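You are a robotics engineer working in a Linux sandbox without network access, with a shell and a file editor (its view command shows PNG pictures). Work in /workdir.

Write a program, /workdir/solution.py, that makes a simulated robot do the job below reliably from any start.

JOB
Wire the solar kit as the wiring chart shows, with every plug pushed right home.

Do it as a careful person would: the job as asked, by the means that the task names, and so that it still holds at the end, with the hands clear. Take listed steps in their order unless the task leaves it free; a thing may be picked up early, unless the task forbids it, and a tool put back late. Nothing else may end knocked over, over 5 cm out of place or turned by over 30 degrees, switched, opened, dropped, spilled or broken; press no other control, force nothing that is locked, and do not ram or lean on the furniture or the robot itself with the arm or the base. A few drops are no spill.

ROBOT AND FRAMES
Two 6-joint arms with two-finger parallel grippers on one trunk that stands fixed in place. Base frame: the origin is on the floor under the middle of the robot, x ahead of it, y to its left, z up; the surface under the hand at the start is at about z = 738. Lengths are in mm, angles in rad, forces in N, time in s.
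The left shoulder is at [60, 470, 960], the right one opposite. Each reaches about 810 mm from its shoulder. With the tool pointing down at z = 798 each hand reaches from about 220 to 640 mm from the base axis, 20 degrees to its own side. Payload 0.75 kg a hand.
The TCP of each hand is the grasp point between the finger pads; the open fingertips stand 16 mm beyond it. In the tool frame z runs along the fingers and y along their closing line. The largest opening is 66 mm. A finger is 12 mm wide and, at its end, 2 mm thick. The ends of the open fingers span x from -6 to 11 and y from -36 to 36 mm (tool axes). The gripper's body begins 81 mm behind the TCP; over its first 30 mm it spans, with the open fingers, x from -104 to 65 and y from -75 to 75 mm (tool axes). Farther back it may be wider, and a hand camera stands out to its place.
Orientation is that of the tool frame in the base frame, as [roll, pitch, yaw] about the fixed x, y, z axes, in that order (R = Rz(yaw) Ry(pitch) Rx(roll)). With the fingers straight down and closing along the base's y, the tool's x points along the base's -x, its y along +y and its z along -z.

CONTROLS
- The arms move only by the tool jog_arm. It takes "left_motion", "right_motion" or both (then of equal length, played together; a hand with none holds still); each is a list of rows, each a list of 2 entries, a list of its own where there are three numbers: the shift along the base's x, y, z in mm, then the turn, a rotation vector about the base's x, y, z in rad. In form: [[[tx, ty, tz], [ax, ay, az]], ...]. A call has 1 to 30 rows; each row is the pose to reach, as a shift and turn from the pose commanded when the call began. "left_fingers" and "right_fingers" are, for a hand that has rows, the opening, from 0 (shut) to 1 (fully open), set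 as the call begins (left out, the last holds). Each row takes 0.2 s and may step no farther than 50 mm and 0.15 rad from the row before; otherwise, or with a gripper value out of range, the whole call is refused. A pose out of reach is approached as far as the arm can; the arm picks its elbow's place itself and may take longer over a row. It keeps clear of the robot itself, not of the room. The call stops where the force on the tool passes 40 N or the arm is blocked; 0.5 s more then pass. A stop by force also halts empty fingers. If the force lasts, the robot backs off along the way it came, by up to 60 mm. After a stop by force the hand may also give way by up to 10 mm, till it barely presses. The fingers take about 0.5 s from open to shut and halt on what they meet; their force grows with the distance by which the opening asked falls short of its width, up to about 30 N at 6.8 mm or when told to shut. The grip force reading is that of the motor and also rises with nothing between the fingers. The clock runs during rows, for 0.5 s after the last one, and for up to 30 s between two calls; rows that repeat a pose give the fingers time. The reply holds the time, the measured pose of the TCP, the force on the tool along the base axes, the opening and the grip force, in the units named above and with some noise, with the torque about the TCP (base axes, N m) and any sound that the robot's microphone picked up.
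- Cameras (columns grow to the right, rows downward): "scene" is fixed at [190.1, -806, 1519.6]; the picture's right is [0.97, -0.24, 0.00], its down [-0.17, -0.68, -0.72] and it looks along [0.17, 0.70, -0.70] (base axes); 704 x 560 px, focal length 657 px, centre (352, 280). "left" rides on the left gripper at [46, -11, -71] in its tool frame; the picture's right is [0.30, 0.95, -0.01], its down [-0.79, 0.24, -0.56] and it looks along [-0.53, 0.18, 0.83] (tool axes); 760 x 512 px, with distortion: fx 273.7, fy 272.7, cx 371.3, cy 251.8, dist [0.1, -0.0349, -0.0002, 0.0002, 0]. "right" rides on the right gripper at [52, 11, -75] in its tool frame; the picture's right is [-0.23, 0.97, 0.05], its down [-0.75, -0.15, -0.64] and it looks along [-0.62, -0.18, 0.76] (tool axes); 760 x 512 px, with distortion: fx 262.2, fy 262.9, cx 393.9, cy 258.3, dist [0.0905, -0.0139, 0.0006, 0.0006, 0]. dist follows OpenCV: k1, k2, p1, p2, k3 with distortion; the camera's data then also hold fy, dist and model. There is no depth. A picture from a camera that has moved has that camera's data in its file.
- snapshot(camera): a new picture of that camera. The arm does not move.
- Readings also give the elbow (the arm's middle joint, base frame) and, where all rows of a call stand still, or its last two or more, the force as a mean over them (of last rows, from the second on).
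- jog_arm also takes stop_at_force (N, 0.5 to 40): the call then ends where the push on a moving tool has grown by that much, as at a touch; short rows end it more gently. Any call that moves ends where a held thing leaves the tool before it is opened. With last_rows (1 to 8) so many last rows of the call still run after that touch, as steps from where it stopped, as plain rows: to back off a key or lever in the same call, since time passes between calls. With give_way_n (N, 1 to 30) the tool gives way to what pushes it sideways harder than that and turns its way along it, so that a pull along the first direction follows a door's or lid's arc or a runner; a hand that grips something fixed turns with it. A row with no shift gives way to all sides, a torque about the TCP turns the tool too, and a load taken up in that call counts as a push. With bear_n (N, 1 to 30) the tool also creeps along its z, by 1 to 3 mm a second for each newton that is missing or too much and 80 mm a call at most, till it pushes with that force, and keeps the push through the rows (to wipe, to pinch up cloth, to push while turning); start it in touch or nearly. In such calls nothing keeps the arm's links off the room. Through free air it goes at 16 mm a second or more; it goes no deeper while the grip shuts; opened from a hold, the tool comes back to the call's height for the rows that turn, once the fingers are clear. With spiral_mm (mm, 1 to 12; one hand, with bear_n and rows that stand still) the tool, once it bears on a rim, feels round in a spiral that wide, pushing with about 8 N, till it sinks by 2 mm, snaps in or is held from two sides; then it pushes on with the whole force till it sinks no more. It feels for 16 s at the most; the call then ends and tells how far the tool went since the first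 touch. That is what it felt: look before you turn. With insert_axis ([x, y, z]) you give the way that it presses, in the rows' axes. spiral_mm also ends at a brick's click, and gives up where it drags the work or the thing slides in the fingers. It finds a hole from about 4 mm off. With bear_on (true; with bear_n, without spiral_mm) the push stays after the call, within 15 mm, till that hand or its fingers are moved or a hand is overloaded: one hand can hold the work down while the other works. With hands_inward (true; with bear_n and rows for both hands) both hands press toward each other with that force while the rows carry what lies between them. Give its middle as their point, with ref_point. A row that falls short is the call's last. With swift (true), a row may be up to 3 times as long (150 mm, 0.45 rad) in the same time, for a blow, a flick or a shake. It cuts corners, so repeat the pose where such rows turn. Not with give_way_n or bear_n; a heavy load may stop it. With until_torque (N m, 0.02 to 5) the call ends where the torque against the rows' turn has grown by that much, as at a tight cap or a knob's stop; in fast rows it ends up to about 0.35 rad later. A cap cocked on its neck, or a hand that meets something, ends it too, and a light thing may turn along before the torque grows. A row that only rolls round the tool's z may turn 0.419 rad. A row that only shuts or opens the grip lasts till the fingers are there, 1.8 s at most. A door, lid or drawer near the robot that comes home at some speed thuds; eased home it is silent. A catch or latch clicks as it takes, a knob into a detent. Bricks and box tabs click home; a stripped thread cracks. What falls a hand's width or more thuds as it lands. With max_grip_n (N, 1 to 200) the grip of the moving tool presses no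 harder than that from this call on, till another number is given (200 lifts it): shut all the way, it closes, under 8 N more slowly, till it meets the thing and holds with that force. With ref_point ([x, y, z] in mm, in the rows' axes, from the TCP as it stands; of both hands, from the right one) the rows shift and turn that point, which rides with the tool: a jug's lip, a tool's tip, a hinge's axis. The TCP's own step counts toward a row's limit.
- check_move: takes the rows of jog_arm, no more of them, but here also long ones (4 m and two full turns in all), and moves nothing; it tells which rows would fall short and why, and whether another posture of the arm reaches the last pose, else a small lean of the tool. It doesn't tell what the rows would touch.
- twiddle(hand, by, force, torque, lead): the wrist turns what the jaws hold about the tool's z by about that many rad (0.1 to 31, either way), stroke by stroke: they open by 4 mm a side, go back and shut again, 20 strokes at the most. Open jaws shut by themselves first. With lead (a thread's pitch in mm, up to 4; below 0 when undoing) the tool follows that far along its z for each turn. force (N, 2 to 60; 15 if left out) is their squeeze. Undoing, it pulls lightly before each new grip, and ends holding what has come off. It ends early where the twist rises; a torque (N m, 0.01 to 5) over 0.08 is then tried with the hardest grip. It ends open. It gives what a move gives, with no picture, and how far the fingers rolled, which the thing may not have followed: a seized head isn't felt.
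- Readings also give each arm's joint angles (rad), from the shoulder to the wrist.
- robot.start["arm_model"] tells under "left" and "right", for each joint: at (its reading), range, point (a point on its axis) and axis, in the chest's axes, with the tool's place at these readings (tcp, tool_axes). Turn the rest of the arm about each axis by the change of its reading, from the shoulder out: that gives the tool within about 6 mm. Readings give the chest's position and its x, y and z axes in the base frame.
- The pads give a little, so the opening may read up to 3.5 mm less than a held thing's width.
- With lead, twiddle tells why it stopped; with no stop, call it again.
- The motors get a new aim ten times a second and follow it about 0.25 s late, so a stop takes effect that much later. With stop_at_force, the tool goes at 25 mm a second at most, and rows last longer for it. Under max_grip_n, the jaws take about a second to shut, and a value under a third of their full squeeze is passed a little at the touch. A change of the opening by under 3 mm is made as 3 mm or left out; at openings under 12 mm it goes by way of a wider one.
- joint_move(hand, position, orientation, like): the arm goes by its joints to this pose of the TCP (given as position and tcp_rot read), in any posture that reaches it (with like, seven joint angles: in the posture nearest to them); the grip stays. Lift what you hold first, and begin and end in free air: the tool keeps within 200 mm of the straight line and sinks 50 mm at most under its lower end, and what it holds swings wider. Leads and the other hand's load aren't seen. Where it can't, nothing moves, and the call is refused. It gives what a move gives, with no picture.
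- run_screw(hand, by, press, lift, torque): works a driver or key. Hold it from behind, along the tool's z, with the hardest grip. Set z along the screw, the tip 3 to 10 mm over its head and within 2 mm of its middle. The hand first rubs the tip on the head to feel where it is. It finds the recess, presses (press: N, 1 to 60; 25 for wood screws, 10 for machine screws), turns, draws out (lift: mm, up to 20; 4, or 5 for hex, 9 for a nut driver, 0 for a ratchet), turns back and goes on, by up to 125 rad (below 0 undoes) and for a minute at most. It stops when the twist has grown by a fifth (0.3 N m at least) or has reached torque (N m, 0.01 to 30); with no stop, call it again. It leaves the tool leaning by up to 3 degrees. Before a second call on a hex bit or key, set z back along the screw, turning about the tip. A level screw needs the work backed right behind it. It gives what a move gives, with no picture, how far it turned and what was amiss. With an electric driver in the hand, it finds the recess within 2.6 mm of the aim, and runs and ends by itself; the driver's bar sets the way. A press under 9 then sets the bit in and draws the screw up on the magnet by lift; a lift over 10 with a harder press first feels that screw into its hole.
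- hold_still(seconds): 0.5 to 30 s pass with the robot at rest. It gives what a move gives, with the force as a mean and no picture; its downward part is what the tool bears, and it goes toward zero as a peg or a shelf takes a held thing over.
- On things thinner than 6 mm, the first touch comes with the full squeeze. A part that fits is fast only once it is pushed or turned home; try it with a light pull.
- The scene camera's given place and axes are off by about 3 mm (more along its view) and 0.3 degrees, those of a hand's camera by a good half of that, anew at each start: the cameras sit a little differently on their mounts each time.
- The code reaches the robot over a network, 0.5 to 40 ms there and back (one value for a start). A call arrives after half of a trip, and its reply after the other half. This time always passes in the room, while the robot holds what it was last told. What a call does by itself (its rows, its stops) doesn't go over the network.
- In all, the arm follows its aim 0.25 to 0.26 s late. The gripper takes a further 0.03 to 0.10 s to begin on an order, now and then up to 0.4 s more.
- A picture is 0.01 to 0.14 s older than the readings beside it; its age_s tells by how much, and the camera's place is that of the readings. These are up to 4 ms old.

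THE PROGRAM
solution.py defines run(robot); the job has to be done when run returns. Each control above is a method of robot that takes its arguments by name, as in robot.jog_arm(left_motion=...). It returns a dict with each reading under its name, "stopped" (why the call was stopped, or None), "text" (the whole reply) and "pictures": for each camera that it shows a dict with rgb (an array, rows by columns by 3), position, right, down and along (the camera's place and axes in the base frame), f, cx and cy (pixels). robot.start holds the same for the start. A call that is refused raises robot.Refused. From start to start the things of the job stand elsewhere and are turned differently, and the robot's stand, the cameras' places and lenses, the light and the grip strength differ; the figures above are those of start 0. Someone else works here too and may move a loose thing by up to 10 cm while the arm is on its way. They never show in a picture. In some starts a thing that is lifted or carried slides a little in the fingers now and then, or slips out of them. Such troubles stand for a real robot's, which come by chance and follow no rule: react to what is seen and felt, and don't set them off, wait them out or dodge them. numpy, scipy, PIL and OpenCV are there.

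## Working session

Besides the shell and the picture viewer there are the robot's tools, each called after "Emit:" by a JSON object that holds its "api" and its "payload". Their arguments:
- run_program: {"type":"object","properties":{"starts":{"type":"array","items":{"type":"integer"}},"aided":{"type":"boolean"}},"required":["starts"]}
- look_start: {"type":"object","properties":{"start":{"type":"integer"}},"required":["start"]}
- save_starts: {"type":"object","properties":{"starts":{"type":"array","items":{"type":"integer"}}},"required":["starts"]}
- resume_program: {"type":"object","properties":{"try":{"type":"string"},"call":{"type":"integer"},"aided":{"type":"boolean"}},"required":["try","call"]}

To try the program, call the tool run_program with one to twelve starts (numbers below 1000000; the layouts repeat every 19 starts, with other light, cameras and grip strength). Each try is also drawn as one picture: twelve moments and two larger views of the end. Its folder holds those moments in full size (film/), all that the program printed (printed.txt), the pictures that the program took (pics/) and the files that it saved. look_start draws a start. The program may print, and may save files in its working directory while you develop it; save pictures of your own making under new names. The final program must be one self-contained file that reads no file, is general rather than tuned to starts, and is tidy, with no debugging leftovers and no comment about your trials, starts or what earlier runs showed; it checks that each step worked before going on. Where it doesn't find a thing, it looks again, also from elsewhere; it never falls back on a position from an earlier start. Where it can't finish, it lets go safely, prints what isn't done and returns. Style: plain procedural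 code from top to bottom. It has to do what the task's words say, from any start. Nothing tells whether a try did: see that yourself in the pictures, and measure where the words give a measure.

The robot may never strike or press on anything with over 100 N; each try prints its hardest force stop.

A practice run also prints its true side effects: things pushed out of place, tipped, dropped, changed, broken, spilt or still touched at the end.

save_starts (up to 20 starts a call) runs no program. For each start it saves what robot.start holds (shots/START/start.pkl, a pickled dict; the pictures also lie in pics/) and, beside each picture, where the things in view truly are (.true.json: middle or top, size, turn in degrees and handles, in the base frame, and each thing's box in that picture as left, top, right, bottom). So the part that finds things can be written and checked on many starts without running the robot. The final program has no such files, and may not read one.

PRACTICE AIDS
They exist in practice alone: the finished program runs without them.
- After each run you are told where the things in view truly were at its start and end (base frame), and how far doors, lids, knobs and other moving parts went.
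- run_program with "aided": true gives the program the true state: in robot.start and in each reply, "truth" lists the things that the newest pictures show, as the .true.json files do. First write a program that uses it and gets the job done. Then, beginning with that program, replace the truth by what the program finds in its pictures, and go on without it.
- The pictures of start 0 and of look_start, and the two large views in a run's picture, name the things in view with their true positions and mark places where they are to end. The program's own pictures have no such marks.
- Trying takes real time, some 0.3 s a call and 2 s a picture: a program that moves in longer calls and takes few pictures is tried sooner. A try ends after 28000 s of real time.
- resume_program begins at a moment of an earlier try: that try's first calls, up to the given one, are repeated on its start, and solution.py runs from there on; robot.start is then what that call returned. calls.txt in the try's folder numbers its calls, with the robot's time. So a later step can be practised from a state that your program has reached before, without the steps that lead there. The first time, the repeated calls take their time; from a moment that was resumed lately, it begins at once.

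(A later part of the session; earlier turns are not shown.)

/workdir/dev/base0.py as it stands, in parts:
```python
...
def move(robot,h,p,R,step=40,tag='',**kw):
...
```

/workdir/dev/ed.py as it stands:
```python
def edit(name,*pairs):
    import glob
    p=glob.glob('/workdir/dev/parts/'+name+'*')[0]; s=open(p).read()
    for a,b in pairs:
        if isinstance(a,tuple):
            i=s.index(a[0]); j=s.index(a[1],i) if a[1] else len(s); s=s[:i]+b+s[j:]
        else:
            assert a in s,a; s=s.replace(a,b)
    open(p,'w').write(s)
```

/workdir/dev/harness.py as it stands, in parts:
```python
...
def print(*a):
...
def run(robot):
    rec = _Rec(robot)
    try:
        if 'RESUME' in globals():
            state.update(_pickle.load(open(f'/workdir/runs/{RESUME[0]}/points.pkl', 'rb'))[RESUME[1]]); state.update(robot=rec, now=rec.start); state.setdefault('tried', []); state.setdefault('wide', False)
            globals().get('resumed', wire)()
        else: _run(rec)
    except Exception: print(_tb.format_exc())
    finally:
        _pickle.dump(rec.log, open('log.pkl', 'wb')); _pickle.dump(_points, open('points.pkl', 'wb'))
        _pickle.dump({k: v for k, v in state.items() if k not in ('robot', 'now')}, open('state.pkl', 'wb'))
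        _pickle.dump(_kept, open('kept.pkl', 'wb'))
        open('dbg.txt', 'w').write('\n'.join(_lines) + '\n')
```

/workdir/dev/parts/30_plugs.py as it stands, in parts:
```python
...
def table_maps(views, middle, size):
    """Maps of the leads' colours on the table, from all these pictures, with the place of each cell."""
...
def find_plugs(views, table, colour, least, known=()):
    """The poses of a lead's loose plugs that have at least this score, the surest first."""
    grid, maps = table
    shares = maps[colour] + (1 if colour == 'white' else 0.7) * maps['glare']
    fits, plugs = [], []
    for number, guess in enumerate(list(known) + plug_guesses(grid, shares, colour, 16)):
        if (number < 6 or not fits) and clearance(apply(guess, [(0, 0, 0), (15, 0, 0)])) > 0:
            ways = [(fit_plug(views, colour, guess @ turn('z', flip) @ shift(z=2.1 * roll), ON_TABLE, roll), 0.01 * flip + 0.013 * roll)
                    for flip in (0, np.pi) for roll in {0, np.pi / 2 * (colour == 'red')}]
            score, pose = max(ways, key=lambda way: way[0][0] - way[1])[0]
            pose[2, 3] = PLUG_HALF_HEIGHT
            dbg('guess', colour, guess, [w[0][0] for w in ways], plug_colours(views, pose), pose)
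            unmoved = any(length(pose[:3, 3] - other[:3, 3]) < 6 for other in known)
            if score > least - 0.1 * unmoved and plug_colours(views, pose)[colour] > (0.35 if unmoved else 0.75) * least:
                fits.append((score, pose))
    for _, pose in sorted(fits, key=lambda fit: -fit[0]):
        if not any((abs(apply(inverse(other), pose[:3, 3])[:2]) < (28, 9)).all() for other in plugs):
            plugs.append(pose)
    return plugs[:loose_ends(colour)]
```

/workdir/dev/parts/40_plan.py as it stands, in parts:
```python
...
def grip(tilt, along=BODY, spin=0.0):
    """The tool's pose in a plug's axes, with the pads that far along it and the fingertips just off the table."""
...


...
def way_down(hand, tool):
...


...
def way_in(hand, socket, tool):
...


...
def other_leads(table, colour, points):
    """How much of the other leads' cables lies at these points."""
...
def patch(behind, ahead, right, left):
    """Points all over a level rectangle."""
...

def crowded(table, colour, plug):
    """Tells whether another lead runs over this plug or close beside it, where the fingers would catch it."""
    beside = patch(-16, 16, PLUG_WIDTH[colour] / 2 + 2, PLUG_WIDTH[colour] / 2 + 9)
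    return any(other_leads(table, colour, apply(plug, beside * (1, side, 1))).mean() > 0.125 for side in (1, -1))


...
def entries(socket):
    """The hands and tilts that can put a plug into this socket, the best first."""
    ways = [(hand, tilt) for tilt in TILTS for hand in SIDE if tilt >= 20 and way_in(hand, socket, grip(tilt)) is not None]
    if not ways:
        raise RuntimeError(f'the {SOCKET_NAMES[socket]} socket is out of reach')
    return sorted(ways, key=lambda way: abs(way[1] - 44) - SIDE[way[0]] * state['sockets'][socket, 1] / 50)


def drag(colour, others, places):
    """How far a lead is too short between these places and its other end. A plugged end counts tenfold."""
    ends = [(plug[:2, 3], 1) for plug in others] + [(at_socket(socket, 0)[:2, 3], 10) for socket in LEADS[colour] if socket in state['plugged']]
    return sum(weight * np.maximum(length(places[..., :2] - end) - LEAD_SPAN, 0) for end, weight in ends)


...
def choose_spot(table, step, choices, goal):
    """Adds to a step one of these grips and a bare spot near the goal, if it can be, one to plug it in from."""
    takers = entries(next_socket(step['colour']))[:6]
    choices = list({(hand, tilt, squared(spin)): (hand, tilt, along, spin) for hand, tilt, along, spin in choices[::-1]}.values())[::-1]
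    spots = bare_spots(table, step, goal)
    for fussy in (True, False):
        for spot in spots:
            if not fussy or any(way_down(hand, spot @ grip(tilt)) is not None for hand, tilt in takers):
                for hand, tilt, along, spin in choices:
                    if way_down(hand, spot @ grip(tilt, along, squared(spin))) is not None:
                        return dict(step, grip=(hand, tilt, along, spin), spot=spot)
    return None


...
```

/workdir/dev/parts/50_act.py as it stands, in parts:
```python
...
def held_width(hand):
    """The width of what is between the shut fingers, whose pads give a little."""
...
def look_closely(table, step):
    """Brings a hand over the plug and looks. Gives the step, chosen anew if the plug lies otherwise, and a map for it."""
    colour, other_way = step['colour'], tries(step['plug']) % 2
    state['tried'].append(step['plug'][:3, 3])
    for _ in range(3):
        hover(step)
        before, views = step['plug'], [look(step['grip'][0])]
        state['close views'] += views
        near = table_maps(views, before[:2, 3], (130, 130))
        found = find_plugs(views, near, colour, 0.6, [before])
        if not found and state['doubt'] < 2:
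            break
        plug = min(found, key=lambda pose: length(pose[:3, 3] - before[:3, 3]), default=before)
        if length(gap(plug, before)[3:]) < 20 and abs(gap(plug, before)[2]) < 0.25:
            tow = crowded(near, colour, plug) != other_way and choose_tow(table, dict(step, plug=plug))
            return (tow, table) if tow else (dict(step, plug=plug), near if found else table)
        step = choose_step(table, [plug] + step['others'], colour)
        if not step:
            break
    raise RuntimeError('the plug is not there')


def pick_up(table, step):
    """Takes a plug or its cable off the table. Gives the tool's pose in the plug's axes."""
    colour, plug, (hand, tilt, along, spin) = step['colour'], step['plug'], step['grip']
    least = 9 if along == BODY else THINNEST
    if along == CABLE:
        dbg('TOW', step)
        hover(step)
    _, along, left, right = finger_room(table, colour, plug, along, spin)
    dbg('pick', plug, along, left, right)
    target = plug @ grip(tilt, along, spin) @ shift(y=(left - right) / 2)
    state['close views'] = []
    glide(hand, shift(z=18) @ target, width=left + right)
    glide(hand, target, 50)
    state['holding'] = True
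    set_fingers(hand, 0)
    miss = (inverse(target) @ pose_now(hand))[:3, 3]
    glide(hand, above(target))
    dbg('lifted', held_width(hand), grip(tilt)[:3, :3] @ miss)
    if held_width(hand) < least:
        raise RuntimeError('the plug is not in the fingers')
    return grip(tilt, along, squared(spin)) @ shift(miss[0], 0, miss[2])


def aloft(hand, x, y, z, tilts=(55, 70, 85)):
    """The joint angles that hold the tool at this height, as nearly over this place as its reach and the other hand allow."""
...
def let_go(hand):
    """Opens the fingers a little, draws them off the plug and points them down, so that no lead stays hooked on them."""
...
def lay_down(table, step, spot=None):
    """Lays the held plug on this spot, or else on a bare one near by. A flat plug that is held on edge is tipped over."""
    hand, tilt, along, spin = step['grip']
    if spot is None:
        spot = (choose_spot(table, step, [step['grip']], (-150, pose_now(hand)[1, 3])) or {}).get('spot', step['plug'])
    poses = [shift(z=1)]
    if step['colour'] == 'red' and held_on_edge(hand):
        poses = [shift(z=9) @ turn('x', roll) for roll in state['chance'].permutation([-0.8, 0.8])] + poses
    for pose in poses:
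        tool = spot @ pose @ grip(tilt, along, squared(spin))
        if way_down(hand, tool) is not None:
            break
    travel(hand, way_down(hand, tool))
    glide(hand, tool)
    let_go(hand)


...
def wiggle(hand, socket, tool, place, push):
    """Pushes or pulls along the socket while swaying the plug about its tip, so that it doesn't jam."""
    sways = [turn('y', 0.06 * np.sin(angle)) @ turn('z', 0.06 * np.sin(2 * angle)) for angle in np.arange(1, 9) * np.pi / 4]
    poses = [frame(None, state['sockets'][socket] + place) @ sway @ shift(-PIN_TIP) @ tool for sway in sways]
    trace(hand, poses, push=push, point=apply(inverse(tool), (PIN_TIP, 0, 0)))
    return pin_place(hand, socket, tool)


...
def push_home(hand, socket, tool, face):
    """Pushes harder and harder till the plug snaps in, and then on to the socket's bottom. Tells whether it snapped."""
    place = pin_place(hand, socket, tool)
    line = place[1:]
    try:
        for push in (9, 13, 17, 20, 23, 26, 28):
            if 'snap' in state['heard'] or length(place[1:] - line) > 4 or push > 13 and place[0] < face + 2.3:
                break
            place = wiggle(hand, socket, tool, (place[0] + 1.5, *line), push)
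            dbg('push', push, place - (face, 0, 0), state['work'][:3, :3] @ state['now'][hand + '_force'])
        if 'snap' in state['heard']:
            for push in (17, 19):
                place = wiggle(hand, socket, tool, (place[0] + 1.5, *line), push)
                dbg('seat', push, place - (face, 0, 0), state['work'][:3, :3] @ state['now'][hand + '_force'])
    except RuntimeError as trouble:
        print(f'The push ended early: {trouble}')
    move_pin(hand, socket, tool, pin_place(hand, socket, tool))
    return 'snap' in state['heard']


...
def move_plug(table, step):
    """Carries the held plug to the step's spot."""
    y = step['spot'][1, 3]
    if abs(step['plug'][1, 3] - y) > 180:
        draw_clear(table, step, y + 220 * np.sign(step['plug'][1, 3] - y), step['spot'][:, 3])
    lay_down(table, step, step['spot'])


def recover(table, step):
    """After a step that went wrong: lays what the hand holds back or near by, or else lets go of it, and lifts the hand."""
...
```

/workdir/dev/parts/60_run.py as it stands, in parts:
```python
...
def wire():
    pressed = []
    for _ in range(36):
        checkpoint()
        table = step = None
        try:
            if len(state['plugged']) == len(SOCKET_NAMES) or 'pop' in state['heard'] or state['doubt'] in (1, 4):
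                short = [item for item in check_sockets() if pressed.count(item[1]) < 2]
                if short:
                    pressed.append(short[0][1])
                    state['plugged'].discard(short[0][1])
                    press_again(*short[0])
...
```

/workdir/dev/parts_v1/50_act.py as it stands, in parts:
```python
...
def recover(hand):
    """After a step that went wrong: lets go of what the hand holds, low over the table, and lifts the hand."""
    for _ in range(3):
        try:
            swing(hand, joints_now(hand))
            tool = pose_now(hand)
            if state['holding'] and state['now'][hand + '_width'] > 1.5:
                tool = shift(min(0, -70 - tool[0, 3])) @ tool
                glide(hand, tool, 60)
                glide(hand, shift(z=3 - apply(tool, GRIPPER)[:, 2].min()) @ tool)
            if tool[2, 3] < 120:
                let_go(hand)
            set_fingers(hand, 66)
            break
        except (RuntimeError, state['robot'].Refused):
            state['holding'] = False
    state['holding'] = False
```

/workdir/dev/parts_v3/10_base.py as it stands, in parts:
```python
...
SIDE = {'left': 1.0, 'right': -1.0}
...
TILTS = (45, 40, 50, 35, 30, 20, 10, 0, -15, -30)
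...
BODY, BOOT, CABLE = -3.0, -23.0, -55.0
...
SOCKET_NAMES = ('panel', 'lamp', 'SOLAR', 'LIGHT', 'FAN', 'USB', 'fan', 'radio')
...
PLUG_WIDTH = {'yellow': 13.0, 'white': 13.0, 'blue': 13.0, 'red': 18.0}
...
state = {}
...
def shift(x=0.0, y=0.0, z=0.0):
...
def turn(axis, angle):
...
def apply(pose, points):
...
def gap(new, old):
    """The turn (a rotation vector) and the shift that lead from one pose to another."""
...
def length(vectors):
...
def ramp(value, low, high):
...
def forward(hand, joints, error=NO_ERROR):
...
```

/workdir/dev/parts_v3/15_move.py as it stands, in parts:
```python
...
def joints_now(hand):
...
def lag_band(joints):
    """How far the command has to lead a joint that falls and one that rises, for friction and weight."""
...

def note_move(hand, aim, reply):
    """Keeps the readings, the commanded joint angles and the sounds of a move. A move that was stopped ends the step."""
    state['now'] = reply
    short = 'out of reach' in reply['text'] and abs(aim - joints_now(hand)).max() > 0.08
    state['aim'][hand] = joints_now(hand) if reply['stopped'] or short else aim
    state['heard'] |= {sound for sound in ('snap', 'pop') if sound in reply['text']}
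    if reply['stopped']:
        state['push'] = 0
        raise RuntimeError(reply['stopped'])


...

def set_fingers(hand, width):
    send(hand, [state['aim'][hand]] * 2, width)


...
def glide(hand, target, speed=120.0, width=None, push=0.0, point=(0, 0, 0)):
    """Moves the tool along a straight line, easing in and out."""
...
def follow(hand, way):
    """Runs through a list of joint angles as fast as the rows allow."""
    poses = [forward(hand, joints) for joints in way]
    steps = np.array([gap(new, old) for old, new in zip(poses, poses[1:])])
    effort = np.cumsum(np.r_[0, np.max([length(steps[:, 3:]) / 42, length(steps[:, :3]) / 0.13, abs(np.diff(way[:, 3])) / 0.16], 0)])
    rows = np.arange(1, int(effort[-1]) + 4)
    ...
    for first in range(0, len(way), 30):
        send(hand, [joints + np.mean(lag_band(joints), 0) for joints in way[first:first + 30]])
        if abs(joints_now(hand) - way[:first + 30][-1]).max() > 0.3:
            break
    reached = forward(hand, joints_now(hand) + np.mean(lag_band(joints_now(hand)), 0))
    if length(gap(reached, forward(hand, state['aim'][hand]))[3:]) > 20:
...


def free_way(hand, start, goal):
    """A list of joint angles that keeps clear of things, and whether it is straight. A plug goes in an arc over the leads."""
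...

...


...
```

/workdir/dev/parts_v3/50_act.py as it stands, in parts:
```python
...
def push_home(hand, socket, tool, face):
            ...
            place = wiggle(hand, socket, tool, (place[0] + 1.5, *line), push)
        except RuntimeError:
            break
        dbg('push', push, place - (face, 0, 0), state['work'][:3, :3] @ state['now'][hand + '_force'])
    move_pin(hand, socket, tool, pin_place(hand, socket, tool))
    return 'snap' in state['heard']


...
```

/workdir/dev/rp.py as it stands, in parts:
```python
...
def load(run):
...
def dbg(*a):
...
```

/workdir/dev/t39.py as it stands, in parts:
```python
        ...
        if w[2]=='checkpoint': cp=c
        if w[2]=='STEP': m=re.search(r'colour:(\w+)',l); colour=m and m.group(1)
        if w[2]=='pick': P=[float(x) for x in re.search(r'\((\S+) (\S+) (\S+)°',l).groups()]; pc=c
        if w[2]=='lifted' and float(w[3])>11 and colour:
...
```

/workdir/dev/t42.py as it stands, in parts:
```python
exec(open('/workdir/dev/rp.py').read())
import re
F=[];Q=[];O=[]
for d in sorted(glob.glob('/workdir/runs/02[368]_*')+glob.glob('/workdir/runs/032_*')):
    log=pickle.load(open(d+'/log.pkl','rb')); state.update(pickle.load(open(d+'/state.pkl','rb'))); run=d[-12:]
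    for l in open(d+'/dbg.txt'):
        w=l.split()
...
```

```bash
cd /workdir && grep -h "out of reach, app" runs/*/dbg.txt | sed 's/.*arm can: //' | grep -v "^row [0-9]* (" | head -5; python3 - <<'E'
import pickle,numpy as np
log=pickle.load(open('/workdir/runs/026_start127/log.pkl','rb'))
for i in list(range(101,107))+list(range(237,241))+list(range(268,272)):
    n,a,r=log[i]
    if n!='jog_arm': print(i,n); continue
    h='left' if 'left_motion' in a else 'right'
    print(i,len(a[h+'_motion']),np.round(a[h+'_motion'][-1][0],1),r[h+'_position'],[x[-150:] for x in r['text'].split('\n') if 'reach' in x])
E
cat > dev/t43.py <<'E'
# crowding round the pads, on the near and the far map, for every pick
exec(open('/workdir/dev/rp.py').read())
import re
out=[]
for d in sorted(glob.glob('/workdir/runs/028_*')+glob.glob('/workdir/runs/032_*')):
    run=os.path.basename(d); V,T,log=load(run); pts=pickle.load(open(d+'/points.pkl','rb'))
    for l in open(d+'/dbg.txt'):
        w=l.split()
        if len(w)<3 or w[0][0]!='#': continue
        c=int(w[0][1:])
        if w[2]=='checkpoint': cp=c
        if w[2]=='STEP': m=re.search(r'colour:(\w+)',l); colour=m and m.group(1); sc=c
        if w[2]=='pick': P=[float(x) for x in re.search(r'\((\S+) (\S+) (\S+)°',l).groups()]; pc=c; along=float(w[6])
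        if w[2]=='lifted' and colour and -40<along<-15:
            state['plugged']=pts[cp]['plugged']; plug=shift(P[0],P[1],5.7)@turn('z',np.radians(P[2]))
            far=table_maps([v for v in V if cp<v['call']<=sc and v['pose'][2,3]>200],P[:2],(130,130)); near=table_maps([v for v in V if v['call']==pc],P[:2],(130,130))
            print(run,c,colour,along,w[3],[round(float(other_leads(t,colour,apply(plug,patch(-35,-13,-15,15))).mean()),3) for t in (near,far)])
E
python3 dev/t43.py; grep guess runs/032_start148/dbg.txt | awk '{n=substr($1,2)+0; if(n>=305&&n<=317) print}' | cut -c1-150
```

```text
101 snapshot
102 4 [ -3.6 -31.6 -40.1] [247.0, 24.4, 773.8] ["left hand out of reach, approached as far as the arm can: row 3 (row 3: the arm would meet the robot's body; short by 11.0 mm and 0.0 rad)"]
103 5 [ -1.1  -0.3 -17.5] [247.2, 27.3, 776.4] ["left hand out of reach, approached as far as the arm can: row 3 (row 3: the arm would meet the robot's body; short by 8.0 mm and 0.0 rad)"]
104 2 [0. 0. 0.] [246.6, 27.7, 776.0] []
105 3 [ 7.  12.7 33.6] [253.3, 39.1, 801.5] []
106 2 [0. 0. 0.] [252.9, 39.6, 801.3] []
237 4 [ -1.    2.7 -53.4] [249.4, -21.0, 764.9] []
238 3 [  1.6  -6.8 -22.1] [249.5, -21.3, 760.5] ["right hand out of reach, approached as far as the arm can: row 2 (row 2: the arm would meet the robot's body; short by 11.0 mm and 0.017 rad)"]
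239 2 [0. 0. 0.] [249.4, -21.5, 760.1] []
240 4 [-2.4  9.4 83.7] [246.0, -18.5, 826.6] []
268 joint_move
269 4 [-22.2  12.1 -50.8] [211.1, 55.9, 774.4] ["left hand out of reach, approached as far as the arm can: row 3 (row 3: the arm would meet the robot's body; short by 4.0 mm and 0.0 rad)"]
270 5 [ -0.5   0.6 -18.3] [209.2, 58.6, 755.1] []
271 2 [0. 0. 0.] [209.2, 57.5, 754.8] []
028_start143 348 blue -23.0 6.50 [0.137, 0.035]
028_start146 159 white -28.0 6.10 [0.075, 0.078]
032_start148 323 blue -28.0 3.20 [0.201, 0.214]
#310 t447 guess blue (-38 382 -12°) [0.91 0.85] {blue:0.73 red:0.00 yellow:0.00 white:0.19} (-39 383 -14°)
#310 t447 guess blue (-66 388 168°) [0.66 0.62] {blue:0.18 red:0.00 yellow:0.14 white:0.34} (-54 387 174°)
#310 t447 guess blue (-54 398 132°) [0.64 0.62] {blue:0.33 red:0.00 yellow:0.20 white:0.25} (-50 388 150°)
#310 t447 guess blue (-27 369 -48°) [0.62 0.50] {blue:0.69 red:0.00 yellow:0.00 white:0.26} (-35 381 -29°)
#316 t453 guess blue (-36 382 -12°) [0.91 0.84] {blue:0.72 red:0.00 yellow:0.00 white:0.20} (-39 383 -14°)
#316 t453 guess blue (-64 388 168°) [0.71 0.64] {blue:0.24 red:0.00 yellow:0.01 white:0.59} (-50 385 175°)
#316 t453 guess blue (-26 369 -48°) [0.56 0.49] {blue:0.63 red:0.00 yellow:0.00 white:0.32} (-32 380 -30°)
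#316 t453 guess blue (-110 372 -24°) [0.78 0.74] {blue:0.44 red:0.00 yellow:0.02 white:0.37} (-111 373 -22°)
```

```bash
cd /workdir && dev/s.sh 032_start151 | cut -c1-200 | head -12; dev/s.sh 032_start141 | cut -c1-220 | tail -8; dev/s.sh 032_start136 | cut -c1-220 | head -3;  dev/s.sh 032_start149 | cut -c1-220 | sed -n 4,7p; python3 dev/top.py 032_start151 "[100,118,135,158,180,197,214,231]" 1.45
```

```text
#71 STEP yellow plug:(-123 146 -26°) grip:[left 50 B 0] | w13.00 | land -120 80 | #88 ih [0.70 p0.6 xyz 1.6 0.8 -0.1] c0.95 | pk 2 push 13 [9.4 SNAP
#98 seat 17 [10.4 0.4 -0.5] [-15.7 -0.1 -1.3]
#99 seat 19 [12.1 0.5 -0.5] [-15.8 0.6 -2.0]
#115 STEP yellow plug:(-111 134 -68°) grip:[left 45 B 0] spot:(-160 100 0°) | w13.00
#133 STEP yellow plug:(-158 103 -50°) grip:[left 45 B 0] spot:(-100 80 0°) | w13.00
#156 STEP yellow plug:(-103 84 -42°) grip:[left 45 B 0.40] spot:(-180 80 0°)
#159 TOW {yellow plug:(-117 96 -45°) others:[] grip:[left 0 -55.00 0] spot:(-220 120 0°)} | w2.90
#175 STEP yellow plug:(-287 154 -149°) grip:[left 50 B 0] spot:(-140 120 0°) | w13.20
#199 STEP yellow plug:(-128 131 -56°) grip:[left 45 B 0] spot:(-180 100 0°) | w13.00
#217 STEP yellow plug:(-185 101 -47°) grip:[right 10 B 0.40] spot:(-120 80 0°) | w13.20
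#234 STEP yellow plug:(-124 84 -35°) grip:[right 45 B 0.40] | w13.20 | #244 ih [0.70 p-1.7 xyz 1.8 0.0 1.5] c0.94 | pk 2 push 13 [8.8 SNAP
#427 STEP 
#427 PRINT Trying again: no blue plug to take
CHECK 0:0.93[-0.7 2:0.88[-0.1 1:0.82[-0.1 3:0.75[1.3 7:0.66[0.3 5:0.79[-0.1 6:0.68[-0.4 4:0.20[2.8E
#450 STEP blue plug:(-192 57 92°) grip:[right 45 B 0] | w13.00 | #461 ih [0.66 p-0.7 xyz 0.6 -0.1 1.2] c0.93 | pk 2 push 13 [9.3 SNAP
#470 seat 17 [10.3 -0.0 1.2] [-18.3 -1.0 -0.6]
#471 seat 19 [11.3 -0.0 0.7] [-19.2 -1.7 0.5]
CHECK 0:0.93[-0.1 2:0.89[0.7 1:0.82[-0.0 3:0.74[1.7 7:0.65[-0.2 5:0.76[-0.5 6:0.64[-0.2 4:0.84[1.0
#487 PRINT All eight plugs are home.

#65 STEP yellow plug:(-126 206 7°) grip:[left 35 B 0] | w13.20 | land -160 140 | #81 ih [0.81 p-6.4 xyz 0.2 -0.7 -0.7] c0.99
#93 STEP yellow plug:(-123 399 -0°) grip:[left 35 B 0.40] | w13.20 | land -120 120 | #109 ih [0.75 p1.2 xyz 0.5 -0.8 0.5] c0.99 | pk 2 push 17 [9.2 SNAP
#99 seat 19 [10.8 0.4 0.2] [-20.6 0.5 -1.5]
#109 STEP yellow plug:(-190 246 -32°) grip:[left 45 B 0] | w13.10 | #119 ih [0.74 p-0.8 xyz 0.5 0.4 0.7] c1.00 | pk 2 push 17 [9.0 SNAP
#129 seat 17 [9.9 1.0 0.5] [-18.6 2.3 0.7]
#130 seat 19 [10.5 1.0 1.1] [-18.5 3.2 -0.5]
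```

View /workdir/v/a.jpg

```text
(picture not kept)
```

```bash
cd /workdir && grep -n "fussy\|stop_at_force" dev/parts/*; cp -r dev/parts dev/parts_v4; python3 - <<'E'
exec(open('/workdir/dev/ed.py').read())
edit('15',
(("def note_move(","def set_fingers"),
'''def free_aim(hand, aim):
    """The command nearest to this one that would leave the arm where it is, in free air."""
    return joints_now(hand) + np.clip(aim - joints_now(hand), *lag_band(joints_now(hand)))


def note_move(hand, aim, reply):
    """Keeps the readings, the commanded joint angles and the sounds of a move. A move that was stopped ends the step."""
    state['now'] = reply
    state['aim'][hand] = free_aim(hand, aim) if 'out of reach' in reply['text'] and not state['push'] else aim
    state['heard'] |= {sound for sound in ('snap', 'pop') if sound in reply['text']}
    if reply['stopped']:
        state['aim'][hand], state['push'] = joints_now(hand), 0
        raise RuntimeError(reply['stopped'])


def send(hand, aims, width=None, **arguments):
    """Plays a list of commanded joint angles as rows."""
    steps = [gap(forward(hand, aim), forward(hand, state['aim'][hand])) for aim in aims]
    arguments[hand + '_motion'] = [[step[3:].tolist(), step[:3].tolist()] for step in steps]
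    if width is not None:
        arguments[hand + '_fingers'] = width / 66
    note_move(hand, aims[-1], state['robot'].jog_arm(**arguments))


'''),
('''    """Runs through a list of joint angles as fast as the rows allow."""
    poses = [forward(hand, joints) for joints in way]
''','''    """Runs through a list of joint angles. A lead is lifted slowly, with a stop in case it is caught."""
    poses = [forward(hand, joints) for joints in way]
    care = {'stop_at_force': 20} if state['holding'] and (state['doubt'] or poses[-1][2, 3] > poses[0][2, 3] + 100) else {}
'''),
("for joints in way[first:first + 30]])","for joints in way[first:first + 30]], **care)"),
(("    reached = forward(hand, joints_now(hand) + np.mean","def free_way"),
'''    aim = state['aim'][hand]
    if length(gap(forward(hand, free_aim(hand, aim)), forward(hand, aim))[3:]) > 20:
        raise RuntimeError('the hand is held back')


'''))
edit('30',("(0.35 if unmoved else 0.75) * least","(0.35 if unmoved else 0.75 if colour == 'white' else 0.6) * least"))
edit('40',
(("def crowded(","    return any(other_leads"),
'''def crowded(table, colour, plug, along):
    """Tells whether another lead runs over this part of a plug or close beside it, where the fingers would catch it."""
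    half = PLUG_WIDTH[colour] / 2
    beside = patch(along - 13, along + 19, half + 2 if along == BODY else 0, half + 9)
'''),
(("    ways = [(hand, tilt) for tilt in TILTS for hand in SIDE if tilt >= 20","def drag("),
'''    ways = [(hand, tilt, way_in(hand, socket, grip(tilt))) for tilt in TILTS for hand in SIDE if tilt >= 20]
    costs = {(hand, tilt): abs(tilt - 44) - SIDE[hand] * state['sockets'][socket, 1] / 50 + 20 * ramp(abs(joints[4]), 0.42, 0.17)
             for hand, tilt, joints in ways if joints is not None}
    if not costs:
        raise RuntimeError(f'the {SOCKET_NAMES[socket]} socket is out of reach')
    return sorted(costs, key=costs.get)


'''),
('''into this socket, the best first."""''','''into this socket, the best first. A straight wrist is unsteady."""'''),
('''    for fussy in (True, False):
        for spot in spots:
            if not fussy or any(way_down(hand, spot @ grip(tilt)) is not None for hand, tilt in takers):
''','''    # A plug that is let go swings toward its lead, so the best spots are those where it can also be taken when turned.
    for count, swings in ((200, (0.5, -0.5)), (600, (0,)), (600, ())):
        for spot in spots[:count]:
            if all(any(way_down(hand, spot @ grip(tilt, BODY, swing)) is not None for hand, tilt in takers) for swing in swings):
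'''))
edit('50',
("crowded(near, colour, plug)","crowded(near, colour, plug, step['grip'][2])"),
('''        raise RuntimeError('the plug is not in the fingers')
''','''        raise RuntimeError('the plug is not in the fingers')
    if length(state['now'][hand + '_force']) > 12:
        let_go(hand)
        raise RuntimeError('the fingers caught a lead that is fast')
'''),
('''    sways = [turn('y', 0.06 * np.sin(angle)) @ turn('z', 0.06 * np.sin(2 * angle)) for angle in np.arange(1, 9) * np.pi / 4]
''','''    angles, (roll, bend) = np.arange(1, 9) * np.pi / 4, joints_now(hand)[3:5]
    pitches, yaws = 0.06 * np.sin(angles), 0.06 * np.sin(2 * angles) * ramp(abs(bend), 0.1, 0.3)
    if abs(bend) < 0.3:
        pitches = abs(pitches) * np.sign(bend * np.cos(roll))
    sways = [turn('y', pitch) @ turn('z', yaw) for pitch, yaw in zip(pitches, yaws)]
'''),
('''about its tip, so that it doesn't jam."""''','''about its tip, so that it doesn't jam.

    A wrist that is nearly straight only sways toward more bend."""'''),
('''    except RuntimeError as trouble:
        print(f'The push ended early: {trouble}')
''','''    except RuntimeError:
        if held_width(hand) < 9:
            raise
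'''),
('''    glide(hand, tool)
    let_go(hand)
''','''    glide(hand, tool, 60)
    let_go(hand)
'''),
('''    lay_down(table, step, step['spot'])
''','''    lay_down(table, step, step['spot'])
    if step['grip'][2] != CABLE:
        state['tried'].pop()
'''))
E
sed -i 's/for swing in swings/for yaw in yaws/; s/grip(tilt, BODY, swing)/grip(tilt, BODY, yaw)/; s/for count, swings in/for count, yaws in/' dev/parts/40_plan.py; dev/mk.sh; cat dev/st.py; grep -ho "heard: [a-z, ]*" runs/*/dbg.txt | sort | uniq -c
```

```text
dev/parts/40_plan.py:116:    for fussy in (True, False):
dev/parts/40_plan.py:118:            if not fussy or any(way_down(hand, spot @ grip(tilt)) is not None for hand, tilt in takers):
# st.py GLOB : compact statistics
import sys,glob,re,numpy as np
L={};PK=[];PS=[]
for d in sorted(glob.glob('/workdir/runs/'+sys.argv[1])):
    out=[];land=None;pk=0;ps=0
    for l in open(d+'/dbg.txt'):
        w=l.split()
        if len(w)<3 or w[0][0]!='#': continue
        if w[2]=='STEP' and 'colour' in l:
            c=re.search(r'colour:(\w+)',l).group(1); P=[float(x) for x in re.search(r'plug:\((\S+) (\S+) (\S+)°',l).groups()]
            out.append(' '+c[0]+('>' if 'spot' in l else '')); pk=0
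            if land: L.setdefault(c,[]).append((land[0],land[1],P[0]-land[0],P[1]-land[1],P[2])); land=None
        if w[2]=='land': land=float(w[3]),float(w[4]); out.append('^')
        if w[2]=='TOW': out.append(f'[TOW{w[0]}]')
        if w[2]=='in':
            s=max(float(x.strip('[]')) for x in w[4:9]); p=float(w[10])
            if s<.45 or abs(p)>8: out.append(f'[ih{w[0]} {s} {p:.0f}°]')
        if w[2]=='lifted' and (abs(float(w[3])-(18 if c=='red' else 13))>2): out.append(f'[w{float(w[3]):.0f}]')
        if w[2]=='poke': pk+=1
        if w[2]=='push': ps=int(w[3]); out.append('[28]' if ps==28 else '')
        if w[2]=='TEXT':
            if 'snap' in l: out.append('+'+(f'{pk}' if pk>3 else '')); PK.append(pk); PS.append(ps)
            for s in ('pop','thud'):
                if s in l: out.append(f'[{s}{w[0]}]')
            m=re.search(r'at (\d+) N',l)
            if m: out.append(f'[{m.group(1)}N{w[0]}]')
        if w[2]=='AGAIN': out.append('~')
        if w[2]=='PRINT': out.append(' OK' if 'All eight' in l else f"[{w[0]} {re.sub(r'Trying again: |stopped in row .*?: |; the comm.*','',' '.join(w[3:]))[:45]}]")
    print(d.split('/')[-1],''.join(out))
print('pokes',np.bincount(PK),'push',dict(zip(*map(np.ndarray.tolist,np.unique(PS,return_counts=True)))))
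if len(sys.argv)>2:
    for c,a in L.items(): print(c,np.array(a,int).tolist())
      4 heard: pop
    355 heard: snap
      2 heard: snap stops so far
      9 heard: thud
      1 heard: thud stopped in row 
```

Emit:
{"api": "run_program", "payload": {"starts": [138,148,149,151,130,127,152,153,155,156]}}

```text
start 138: the program ran to its end; ended at 698 s after 397 calls; force stops 0; side effects: none; picture: runs/033_start138/film.png
truly, at the start (base frame, mm): yellow lead middle [273.0, 72.0, 734.0]; yellow plug middle [402.0, 91.0, 738.0], turned -123.0 degrees; yellow plug middle [359.0, -21.0, 738.0], turned -101.0 degrees; white lead middle [266.0, -319.0, 735.0]; white plug middle [347.0, -228.0, 738.0], turned -65.0 degrees; white plug middle [407.0, -327.0, 738.0], turned -79.0 degrees; blue lead middle [252.0, 379.0, 732.0]; blue plug middle [322.0, 332.0, 738.0], turned -161.0 degrees; blue plug middle [313.0, 242.0, 738.0], turned -153.0 degrees; red lead middle [334.0, -210.0, 734.0]; red plug middle [423.0, -86.0, 738.0], turned -72.0 degrees; red plug middle [459.0, -253.0, 738.0], turned -96.0 degrees
truly, at the end (base frame, mm): yellow lead middle [449.0, 212.0, 746.0]; yellow plug middle [552.0, 371.0, 772.0], turned -95.0 degrees; yellow plug middle [524.0, 37.0, 773.0], turned -95.0 degrees; white lead middle [419.0, 112.0, 747.0]; white plug middle [539.0, 211.0, 772.0], turned -95.0 degrees; white plug middle [520.0, -13.0, 773.0], turned -95.0 degrees; blue lead middle [395.0, -172.0, 746.0]; blue plug middle [515.0, -62.0, 772.0], turned -96.0 degrees; blue plug middle [496.0, -287.0, 772.0], turned -95.0 degrees; red lead middle [406.0, -277.0, 745.0]; red plug middle [511.0, -112.0, 772.0], turned -95.0 degrees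; red plug middle [483.0, -446.0, 772.0], turned -96.0 degrees
All eight plugs are home.

start 148: the program ran to its end; ended at 774 s after 451 calls; force stops 0; side effects: none; picture: runs/033_start148/film.png
truly, at the start (base frame, mm): yellow lead middle [310.0, -13.0, 743.0]; yellow plug middle [362.0, 99.0, 744.0], turned -36.0 degrees; yellow plug middle [406.0, 10.0, 745.0], turned -57.0 degrees; white lead middle [340.0, -247.0, 742.0]; white plug middle [507.0, -230.0, 744.0], turned -117.0 degrees; white plug middle [376.0, -383.0, 744.0], turned -137.0 degrees; blue lead middle [364.0, 437.0, 741.0]; blue plug middle [495.0, 392.0, 744.0], turned -103.0 degrees; blue plug middle [425.0, 378.0, 744.0], turned -112.0 degrees; red lead middle [343.0, -107.0, 742.0]; red plug middle [434.0, -91.0, 745.0], turned -119.0 degrees; red plug middle [473.0, -140.0, 744.0], turned -95.0 degrees
truly, at the end (base frame, mm): yellow lead middle [438.0, 254.0, 754.0]; yellow plug middle [518.0, 420.0, 779.0], turned -87.0 degrees; yellow plug middle [534.0, 87.0, 778.0], turned -91.0 degrees; white lead middle [421.0, 132.0, 754.0]; white plug middle [526.0, 260.0, 778.0], turned -87.0 degrees; white plug middle [537.0, 36.0, 779.0], turned -87.0 degrees; blue lead middle [434.0, -131.0, 751.0]; blue plug middle [539.0, -14.0, 778.0], turned -88.0 degrees; blue plug middle [550.0, -239.0, 778.0], turned -87.0 degrees; red lead middle [460.0, -237.0, 751.0]; red plug middle [541.0, -64.0, 778.0], turned -87.0 degrees; red plug middle [557.0, -398.0, 778.0], turned -88.0 degrees
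Trying again: the plug is not there
All eight plugs are home.

start 149: the program ran to its end; ended at 764 s after 449 calls; force stops 0; side effects: none; picture: runs/033_start149/film.png
truly, at the start (base frame, mm): yellow lead middle [428.0, 138.0, 734.0]; yellow plug middle [552.0, 217.0, 737.0], turned -85.0 degrees; yellow plug middle [535.0, 74.0, 737.0], turned -58.0 degrees; white lead middle [328.0, -420.0, 737.0]; white plug middle [446.0, -370.0, 738.0], turned -55.0 degrees; white plug middle [388.0, -371.0, 737.0], turned -40.0 degrees; blue lead middle [454.0, 351.0, 734.0]; blue plug middle [572.0, 322.0, 737.0], turned -85.0 degrees; blue plug middle [519.0, 285.0, 737.0], turned -105.0 degrees; red lead middle [338.0, -209.0, 734.0]; red plug middle [481.0, -141.0, 737.0], turned -96.0 degrees; red plug middle [422.0, -268.0, 737.0], turned -77.0 degrees
truly, at the end (base frame, mm): yellow lead middle [490.0, 208.0, 753.0]; yellow plug middle [605.0, 346.0, 770.0], turned -102.0 degrees; yellow plug middle [548.0, 16.0, 771.0], turned -99.0 degrees; white lead middle [451.0, 97.0, 747.0]; white plug middle [578.0, 188.0, 771.0], turned -100.0 degrees; white plug middle [540.0, -33.0, 772.0], turned -100.0 degrees; blue lead middle [410.0, -161.0, 744.0]; blue plug middle [531.0, -83.0, 771.0], turned -100.0 degrees; blue plug middle [493.0, -304.0, 771.0], turned -100.0 degrees; red lead middle [405.0, -284.0, 745.0]; red plug middle [522.0, -132.0, 772.0], turned -99.0 degrees; red plug middle [465.0, -461.0, 771.0], turned -101.0 degrees
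Trying again: stopped in row 7 (left hand): the force on the tool changed by as much as was asked; the commanded pose now lies on the row's line, as far along as the tool got
All eight plugs are home.

start 151: the program ran to its end; ended at 795 s after 470 calls; force stops 0; side effects: none; picture: runs/033_start151/film.png
truly, at the start (base frame, mm): yellow lead middle [321.0, 108.0, 742.0]; yellow plug middle [451.0, 38.0, 746.0], turned -129.0 degrees; yellow plug middle [371.0, 36.0, 746.0], turned -139.0 degrees; white lead middle [317.0, -428.0, 743.0]; white plug middle [378.0, -288.0, 746.0], turned -46.0 degrees; white plug middle [453.0, -438.0, 746.0], turned -49.0 degrees; blue lead middle [416.0, 257.0, 743.0]; blue plug middle [513.0, 167.0, 746.0], turned -138.0 degrees; blue plug middle [461.0, 189.0, 746.0], turned -146.0 degrees; red lead middle [332.0, -188.0, 743.0]; red plug middle [443.0, -218.0, 746.0], turned -107.0 degrees; red plug middle [431.0, -245.0, 746.0], turned -114.0 degrees
truly, at the end (base frame, mm): yellow lead middle [490.0, 132.0, 755.0]; yellow plug middle [619.0, 268.0, 780.0], turned -103.0 degrees; yellow plug middle [538.0, -56.0, 780.0], turned -105.0 degrees; white lead middle [446.0, 37.0, 755.0]; white plug middle [581.0, 113.0, 780.0], turned -104.0 degrees; white plug middle [526.0, -105.0, 780.0], turned -103.0 degrees; blue lead middle [377.0, -237.0, 769.0]; blue plug middle [460.0, -372.0, 780.0], turned 148.0 degrees; blue plug middle [514.0, -154.0, 780.0], turned -104.0 degrees; red lead middle [374.0, -346.0, 753.0]; red plug middle [502.0, -202.0, 780.0], turned -104.0 degrees; red plug middle [421.0, -527.0, 780.0], turned -105.0 degrees
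All eight plugs are home.

start 130: the program ran to its end; ended at 783 s after 442 calls; force stops 0; side effects: none; picture: runs/033_start130/film.png
truly, at the start (base frame, mm): yellow lead middle [428.0, 138.0, 734.0]; yellow plug middle [552.0, 217.0, 737.0], turned -84.0 degrees; yellow plug middle [535.0, 74.0, 737.0], turned -58.0 degrees; white lead middle [328.0, -420.0, 737.0]; white plug middle [446.0, -370.0, 738.0], turned -55.0 degrees; white plug middle [388.0, -371.0, 737.0], turned -40.0 degrees; blue lead middle [453.0, 352.0, 734.0]; blue plug middle [572.0, 323.0, 737.0], turned -85.0 degrees; blue plug middle [519.0, 285.0, 737.0], turned -105.0 degrees; red lead middle [338.0, -209.0, 734.0]; red plug middle [481.0, -141.0, 737.0], turned -96.0 degrees; red plug middle [422.0, -268.0, 737.0], turned -77.0 degrees
truly, at the end (base frame, mm): yellow lead middle [490.0, 209.0, 756.0]; yellow plug middle [605.0, 346.0, 772.0], turned -99.0 degrees; yellow plug middle [548.0, 17.0, 771.0], turned -103.0 degrees; white lead middle [450.0, 95.0, 748.0]; white plug middle [578.0, 188.0, 771.0], turned -100.0 degrees; white plug middle [540.0, -33.0, 771.0], turned -100.0 degrees; blue lead middle [409.0, -166.0, 746.0]; blue plug middle [531.0, -83.0, 772.0], turned -100.0 degrees; blue plug middle [493.0, -304.0, 771.0], turned -100.0 degrees; red lead middle [405.0, -284.0, 745.0]; red plug middle [523.0, -132.0, 772.0], turned -100.0 degrees; red plug middle [465.0, -462.0, 771.0], turned -100.0 degrees
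All eight plugs are home.

start 127: the program ran to its end; ended at 911 s after 597 calls; force stops 0; side effects: none; picture: runs/033_start127/film.png
truly, at the start (base frame, mm): yellow lead middle [290.0, -51.0, 734.0]; yellow plug middle [323.0, 112.0, 737.0], turned -12.0 degrees; yellow plug middle [366.0, -17.0, 737.0], turned -23.0 degrees; white lead middle [300.0, -390.0, 736.0]; white plug middle [408.0, -307.0, 739.0], turned -69.0 degrees; white plug middle [398.0, -434.0, 737.0], turned -103.0 degrees; blue lead middle [254.0, 78.0, 734.0]; blue plug middle [359.0, 94.0, 738.0], turned -73.0 degrees; blue plug middle [371.0, 19.0, 737.0], turned -102.0 degrees; red lead middle [323.0, -253.0, 734.0]; red plug middle [388.0, -152.0, 737.0], turned -66.0 degrees; red plug middle [459.0, -242.0, 737.0], turned -85.0 degrees; wiring chart middle [745.0, -134.0, 872.0], turned -88.0 degrees
truly, at the end (base frame, mm): yellow lead middle [360.0, 121.0, 746.0]; yellow plug middle [444.0, 289.0, 771.0], turned -86.0 degrees; yellow plug middle [460.0, -45.0, 771.0], turned -89.0 degrees; white lead middle [360.0, 6.0, 764.0]; white plug middle [462.0, -95.0, 772.0], turned -17.0 degrees; white plug middle [452.0, 129.0, 771.0], turned -87.0 degrees; blue lead middle [409.0, -220.0, 762.0]; blue plug middle [476.0, -370.0, 771.0], turned -88.0 degrees; blue plug middle [465.0, -145.0, 772.0], turned -87.0 degrees; red lead middle [386.0, -368.0, 746.0]; red plug middle [483.0, -530.0, 771.0], turned 92.0 degrees; red plug middle [467.0, -195.0, 771.0], turned 93.0 degrees
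Trying again: the plug is not there
Trying again: no white plug to take
All eight plugs are home.

start 152: the program ran to its end; ended at 908 s after 522 calls; force stops 0; side effects: none; picture: runs/033_start152/film.png
truly, at the start (base frame, mm): yellow lead middle [305.0, -41.0, 740.0]; yellow plug middle [366.0, 77.0, 744.0], turned -40.0 degrees; yellow plug middle [409.0, 4.0, 744.0], turned -39.0 degrees; white lead middle [351.0, -279.0, 741.0]; white plug middle [476.0, -261.0, 744.0], turned -105.0 degrees; white plug middle [451.0, -357.0, 744.0], turned -105.0 degrees; blue lead middle [276.0, 271.0, 740.0]; blue plug middle [394.0, 278.0, 744.0], turned -96.0 degrees; blue plug middle [385.0, 234.0, 744.0], turned -87.0 degrees; red lead middle [297.0, -223.0, 742.0]; red plug middle [391.0, -168.0, 744.0], turned -73.0 degrees; red plug middle [414.0, -198.0, 744.0], turned -61.0 degrees
truly, at the end (base frame, mm): yellow lead middle [356.0, 145.0, 756.0]; yellow plug middle [436.0, 320.0, 779.0], turned -84.0 degrees; yellow plug middle [466.0, -13.0, 778.0], turned -86.0 degrees; white lead middle [359.0, 40.0, 782.0]; white plug middle [471.0, -63.0, 779.0], turned 95.0 degrees; white plug middle [450.0, 160.0, 779.0], turned -15.0 degrees; blue lead middle [374.0, -240.0, 766.0]; blue plug middle [495.0, -337.0, 778.0], turned -84.0 degrees; blue plug middle [475.0, -114.0, 778.0], turned 91.0 degrees; red lead middle [405.0, -340.0, 753.0]; red plug middle [480.0, -163.0, 778.0], turned -85.0 degrees; red plug middle [509.0, -496.0, 778.0], turned -86.0 degrees
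Trying again: stopped in row 8 (left hand): the force on the tool changed by as much as was asked; the commanded pose now lies on the row's line, as far along as the tool got
Trying again: stopped in row 9 (right hand): the force on the tool changed by as much as was asked; the commanded pose now lies on the row's line, as far along as the tool got
All eight plugs are home.

start 153: the program ran to its end; ended at 723 s after 404 calls; force stops 0; side effects: none; picture: runs/033_start153/film.png
truly, at the start (base frame, mm): yellow lead middle [271.0, 100.0, 744.0]; yellow plug middle [392.0, 124.0, 748.0], turned -111.0 degrees; yellow plug middle [370.0, 14.0, 748.0], turned -93.0 degrees; white lead middle [417.0, -269.0, 744.0]; white plug middle [537.0, -279.0, 748.0], turned -118.0 degrees; white plug middle [502.0, -384.0, 748.0], turned -104.0 degrees; blue lead middle [255.0, 414.0, 744.0]; blue plug middle [373.0, 411.0, 748.0], turned -130.0 degrees; blue plug middle [351.0, 331.0, 748.0], turned -119.0 degrees; red lead middle [287.0, -163.0, 744.0]; red plug middle [359.0, -73.0, 748.0], turned -33.0 degrees; red plug middle [405.0, -158.0, 748.0], turned -70.0 degrees
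truly, at the end (base frame, mm): yellow lead middle [432.0, 257.0, 756.0]; yellow plug middle [514.0, 427.0, 782.0], turned -87.0 degrees; yellow plug middle [529.0, 93.0, 783.0], turned -88.0 degrees; white lead middle [412.0, 134.0, 761.0]; white plug middle [531.0, 43.0, 782.0], turned 93.0 degrees; white plug middle [522.0, 268.0, 782.0], turned -95.0 degrees; blue lead middle [428.0, -132.0, 757.0]; blue plug middle [533.0, -7.0, 782.0], turned -87.0 degrees; blue plug middle [543.0, -232.0, 782.0], turned -88.0 degrees; red lead middle [455.0, -226.0, 755.0]; red plug middle [535.0, -57.0, 782.0], turned -88.0 degrees; red plug middle [550.0, -391.0, 782.0], turned -89.0 degrees
All eight plugs are home.

start 155: the program ran to its end; ended at 868 s after 478 calls; force stops 0; side effects: none; picture: runs/033_start155/film.png
truly, at the start (base frame, mm): yellow lead middle [295.0, -33.0, 744.0]; yellow plug middle [369.0, 82.0, 747.0], turned -77.0 degrees; yellow plug middle [404.0, -15.0, 747.0], turned -42.0 degrees; white lead middle [367.0, -447.0, 744.0]; white plug middle [322.0, -334.0, 747.0], turned -40.0 degrees; white plug middle [466.0, -338.0, 747.0], turned -19.0 degrees; blue lead middle [351.0, 267.0, 744.0]; blue plug middle [398.0, 214.0, 747.0], turned 175.0 degrees; blue plug middle [389.0, 116.0, 747.0], turned -163.0 degrees; red lead middle [341.0, -219.0, 744.0]; red plug middle [428.0, -135.0, 747.0], turned -55.0 degrees; red plug middle [468.0, -234.0, 747.0], turned -88.0 degrees; wiring chart middle [751.0, -44.0, 877.0], turned -84.0 degrees
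truly, at the end (base frame, mm): yellow lead middle [383.0, 121.0, 755.0]; yellow plug middle [456.0, 297.0, 781.0], turned -83.0 degrees; yellow plug middle [492.0, -36.0, 781.0], turned -84.0 degrees; white lead middle [414.0, 58.0, 790.0]; white plug middle [498.0, -85.0, 781.0], turned 94.0 degrees; white plug middle [473.0, 138.0, 782.0], turned 96.0 degrees; blue lead middle [405.0, -251.0, 756.0]; blue plug middle [528.0, -359.0, 781.0], turned 96.0 degrees; blue plug middle [504.0, -136.0, 781.0], turned 97.0 degrees; red lead middle [442.0, -361.0, 754.0]; red plug middle [509.0, -185.0, 781.0], turned -83.0 degrees; red plug middle [546.0, -518.0, 781.0], turned -85.0 degrees
All eight plugs are home.

start 156: the program ran to its end; ended at 773 s after 442 calls; force stops 0; side effects: none; picture: runs/033_start156/film.png
truly, at the start (base frame, mm): yellow lead middle [308.0, 4.0, 741.0]; yellow plug middle [364.0, 59.0, 743.0], turned -98.0 degrees; yellow plug middle [448.0, 17.0, 743.0], turned -57.0 degrees; white lead middle [314.0, -376.0, 740.0]; white plug middle [382.0, -330.0, 743.0], turned -109.0 degrees; white plug middle [468.0, -403.0, 743.0], turned -106.0 degrees; blue lead middle [305.0, 228.0, 740.0]; blue plug middle [428.0, 266.0, 743.0], turned -86.0 degrees; blue plug middle [402.0, 192.0, 743.0], turned -92.0 degrees; red lead middle [363.0, -68.0, 740.0]; red plug middle [484.0, -88.0, 743.0], turned -160.0 degrees; red plug middle [418.0, -202.0, 743.0], turned -148.0 degrees
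truly, at the end (base frame, mm): yellow lead middle [406.0, 202.0, 760.0]; yellow plug middle [491.0, 370.0, 777.0], turned -85.0 degrees; yellow plug middle [513.0, 37.0, 777.0], turned -89.0 degrees; white lead middle [397.0, 97.0, 758.0]; white plug middle [516.0, -13.0, 777.0], turned 93.0 degrees; white plug middle [502.0, 211.0, 777.0], turned 94.0 degrees; blue lead middle [424.0, -170.0, 763.0]; blue plug middle [534.0, -288.0, 777.0], turned 94.0 degrees; blue plug middle [519.0, -64.0, 778.0], turned -85.0 degrees; red lead middle [443.0, -293.0, 751.0]; red plug middle [522.0, -114.0, 778.0], turned -86.0 degrees; red plug middle [544.0, -447.0, 777.0], turned -87.0 degrees
All eight plugs are home.
```

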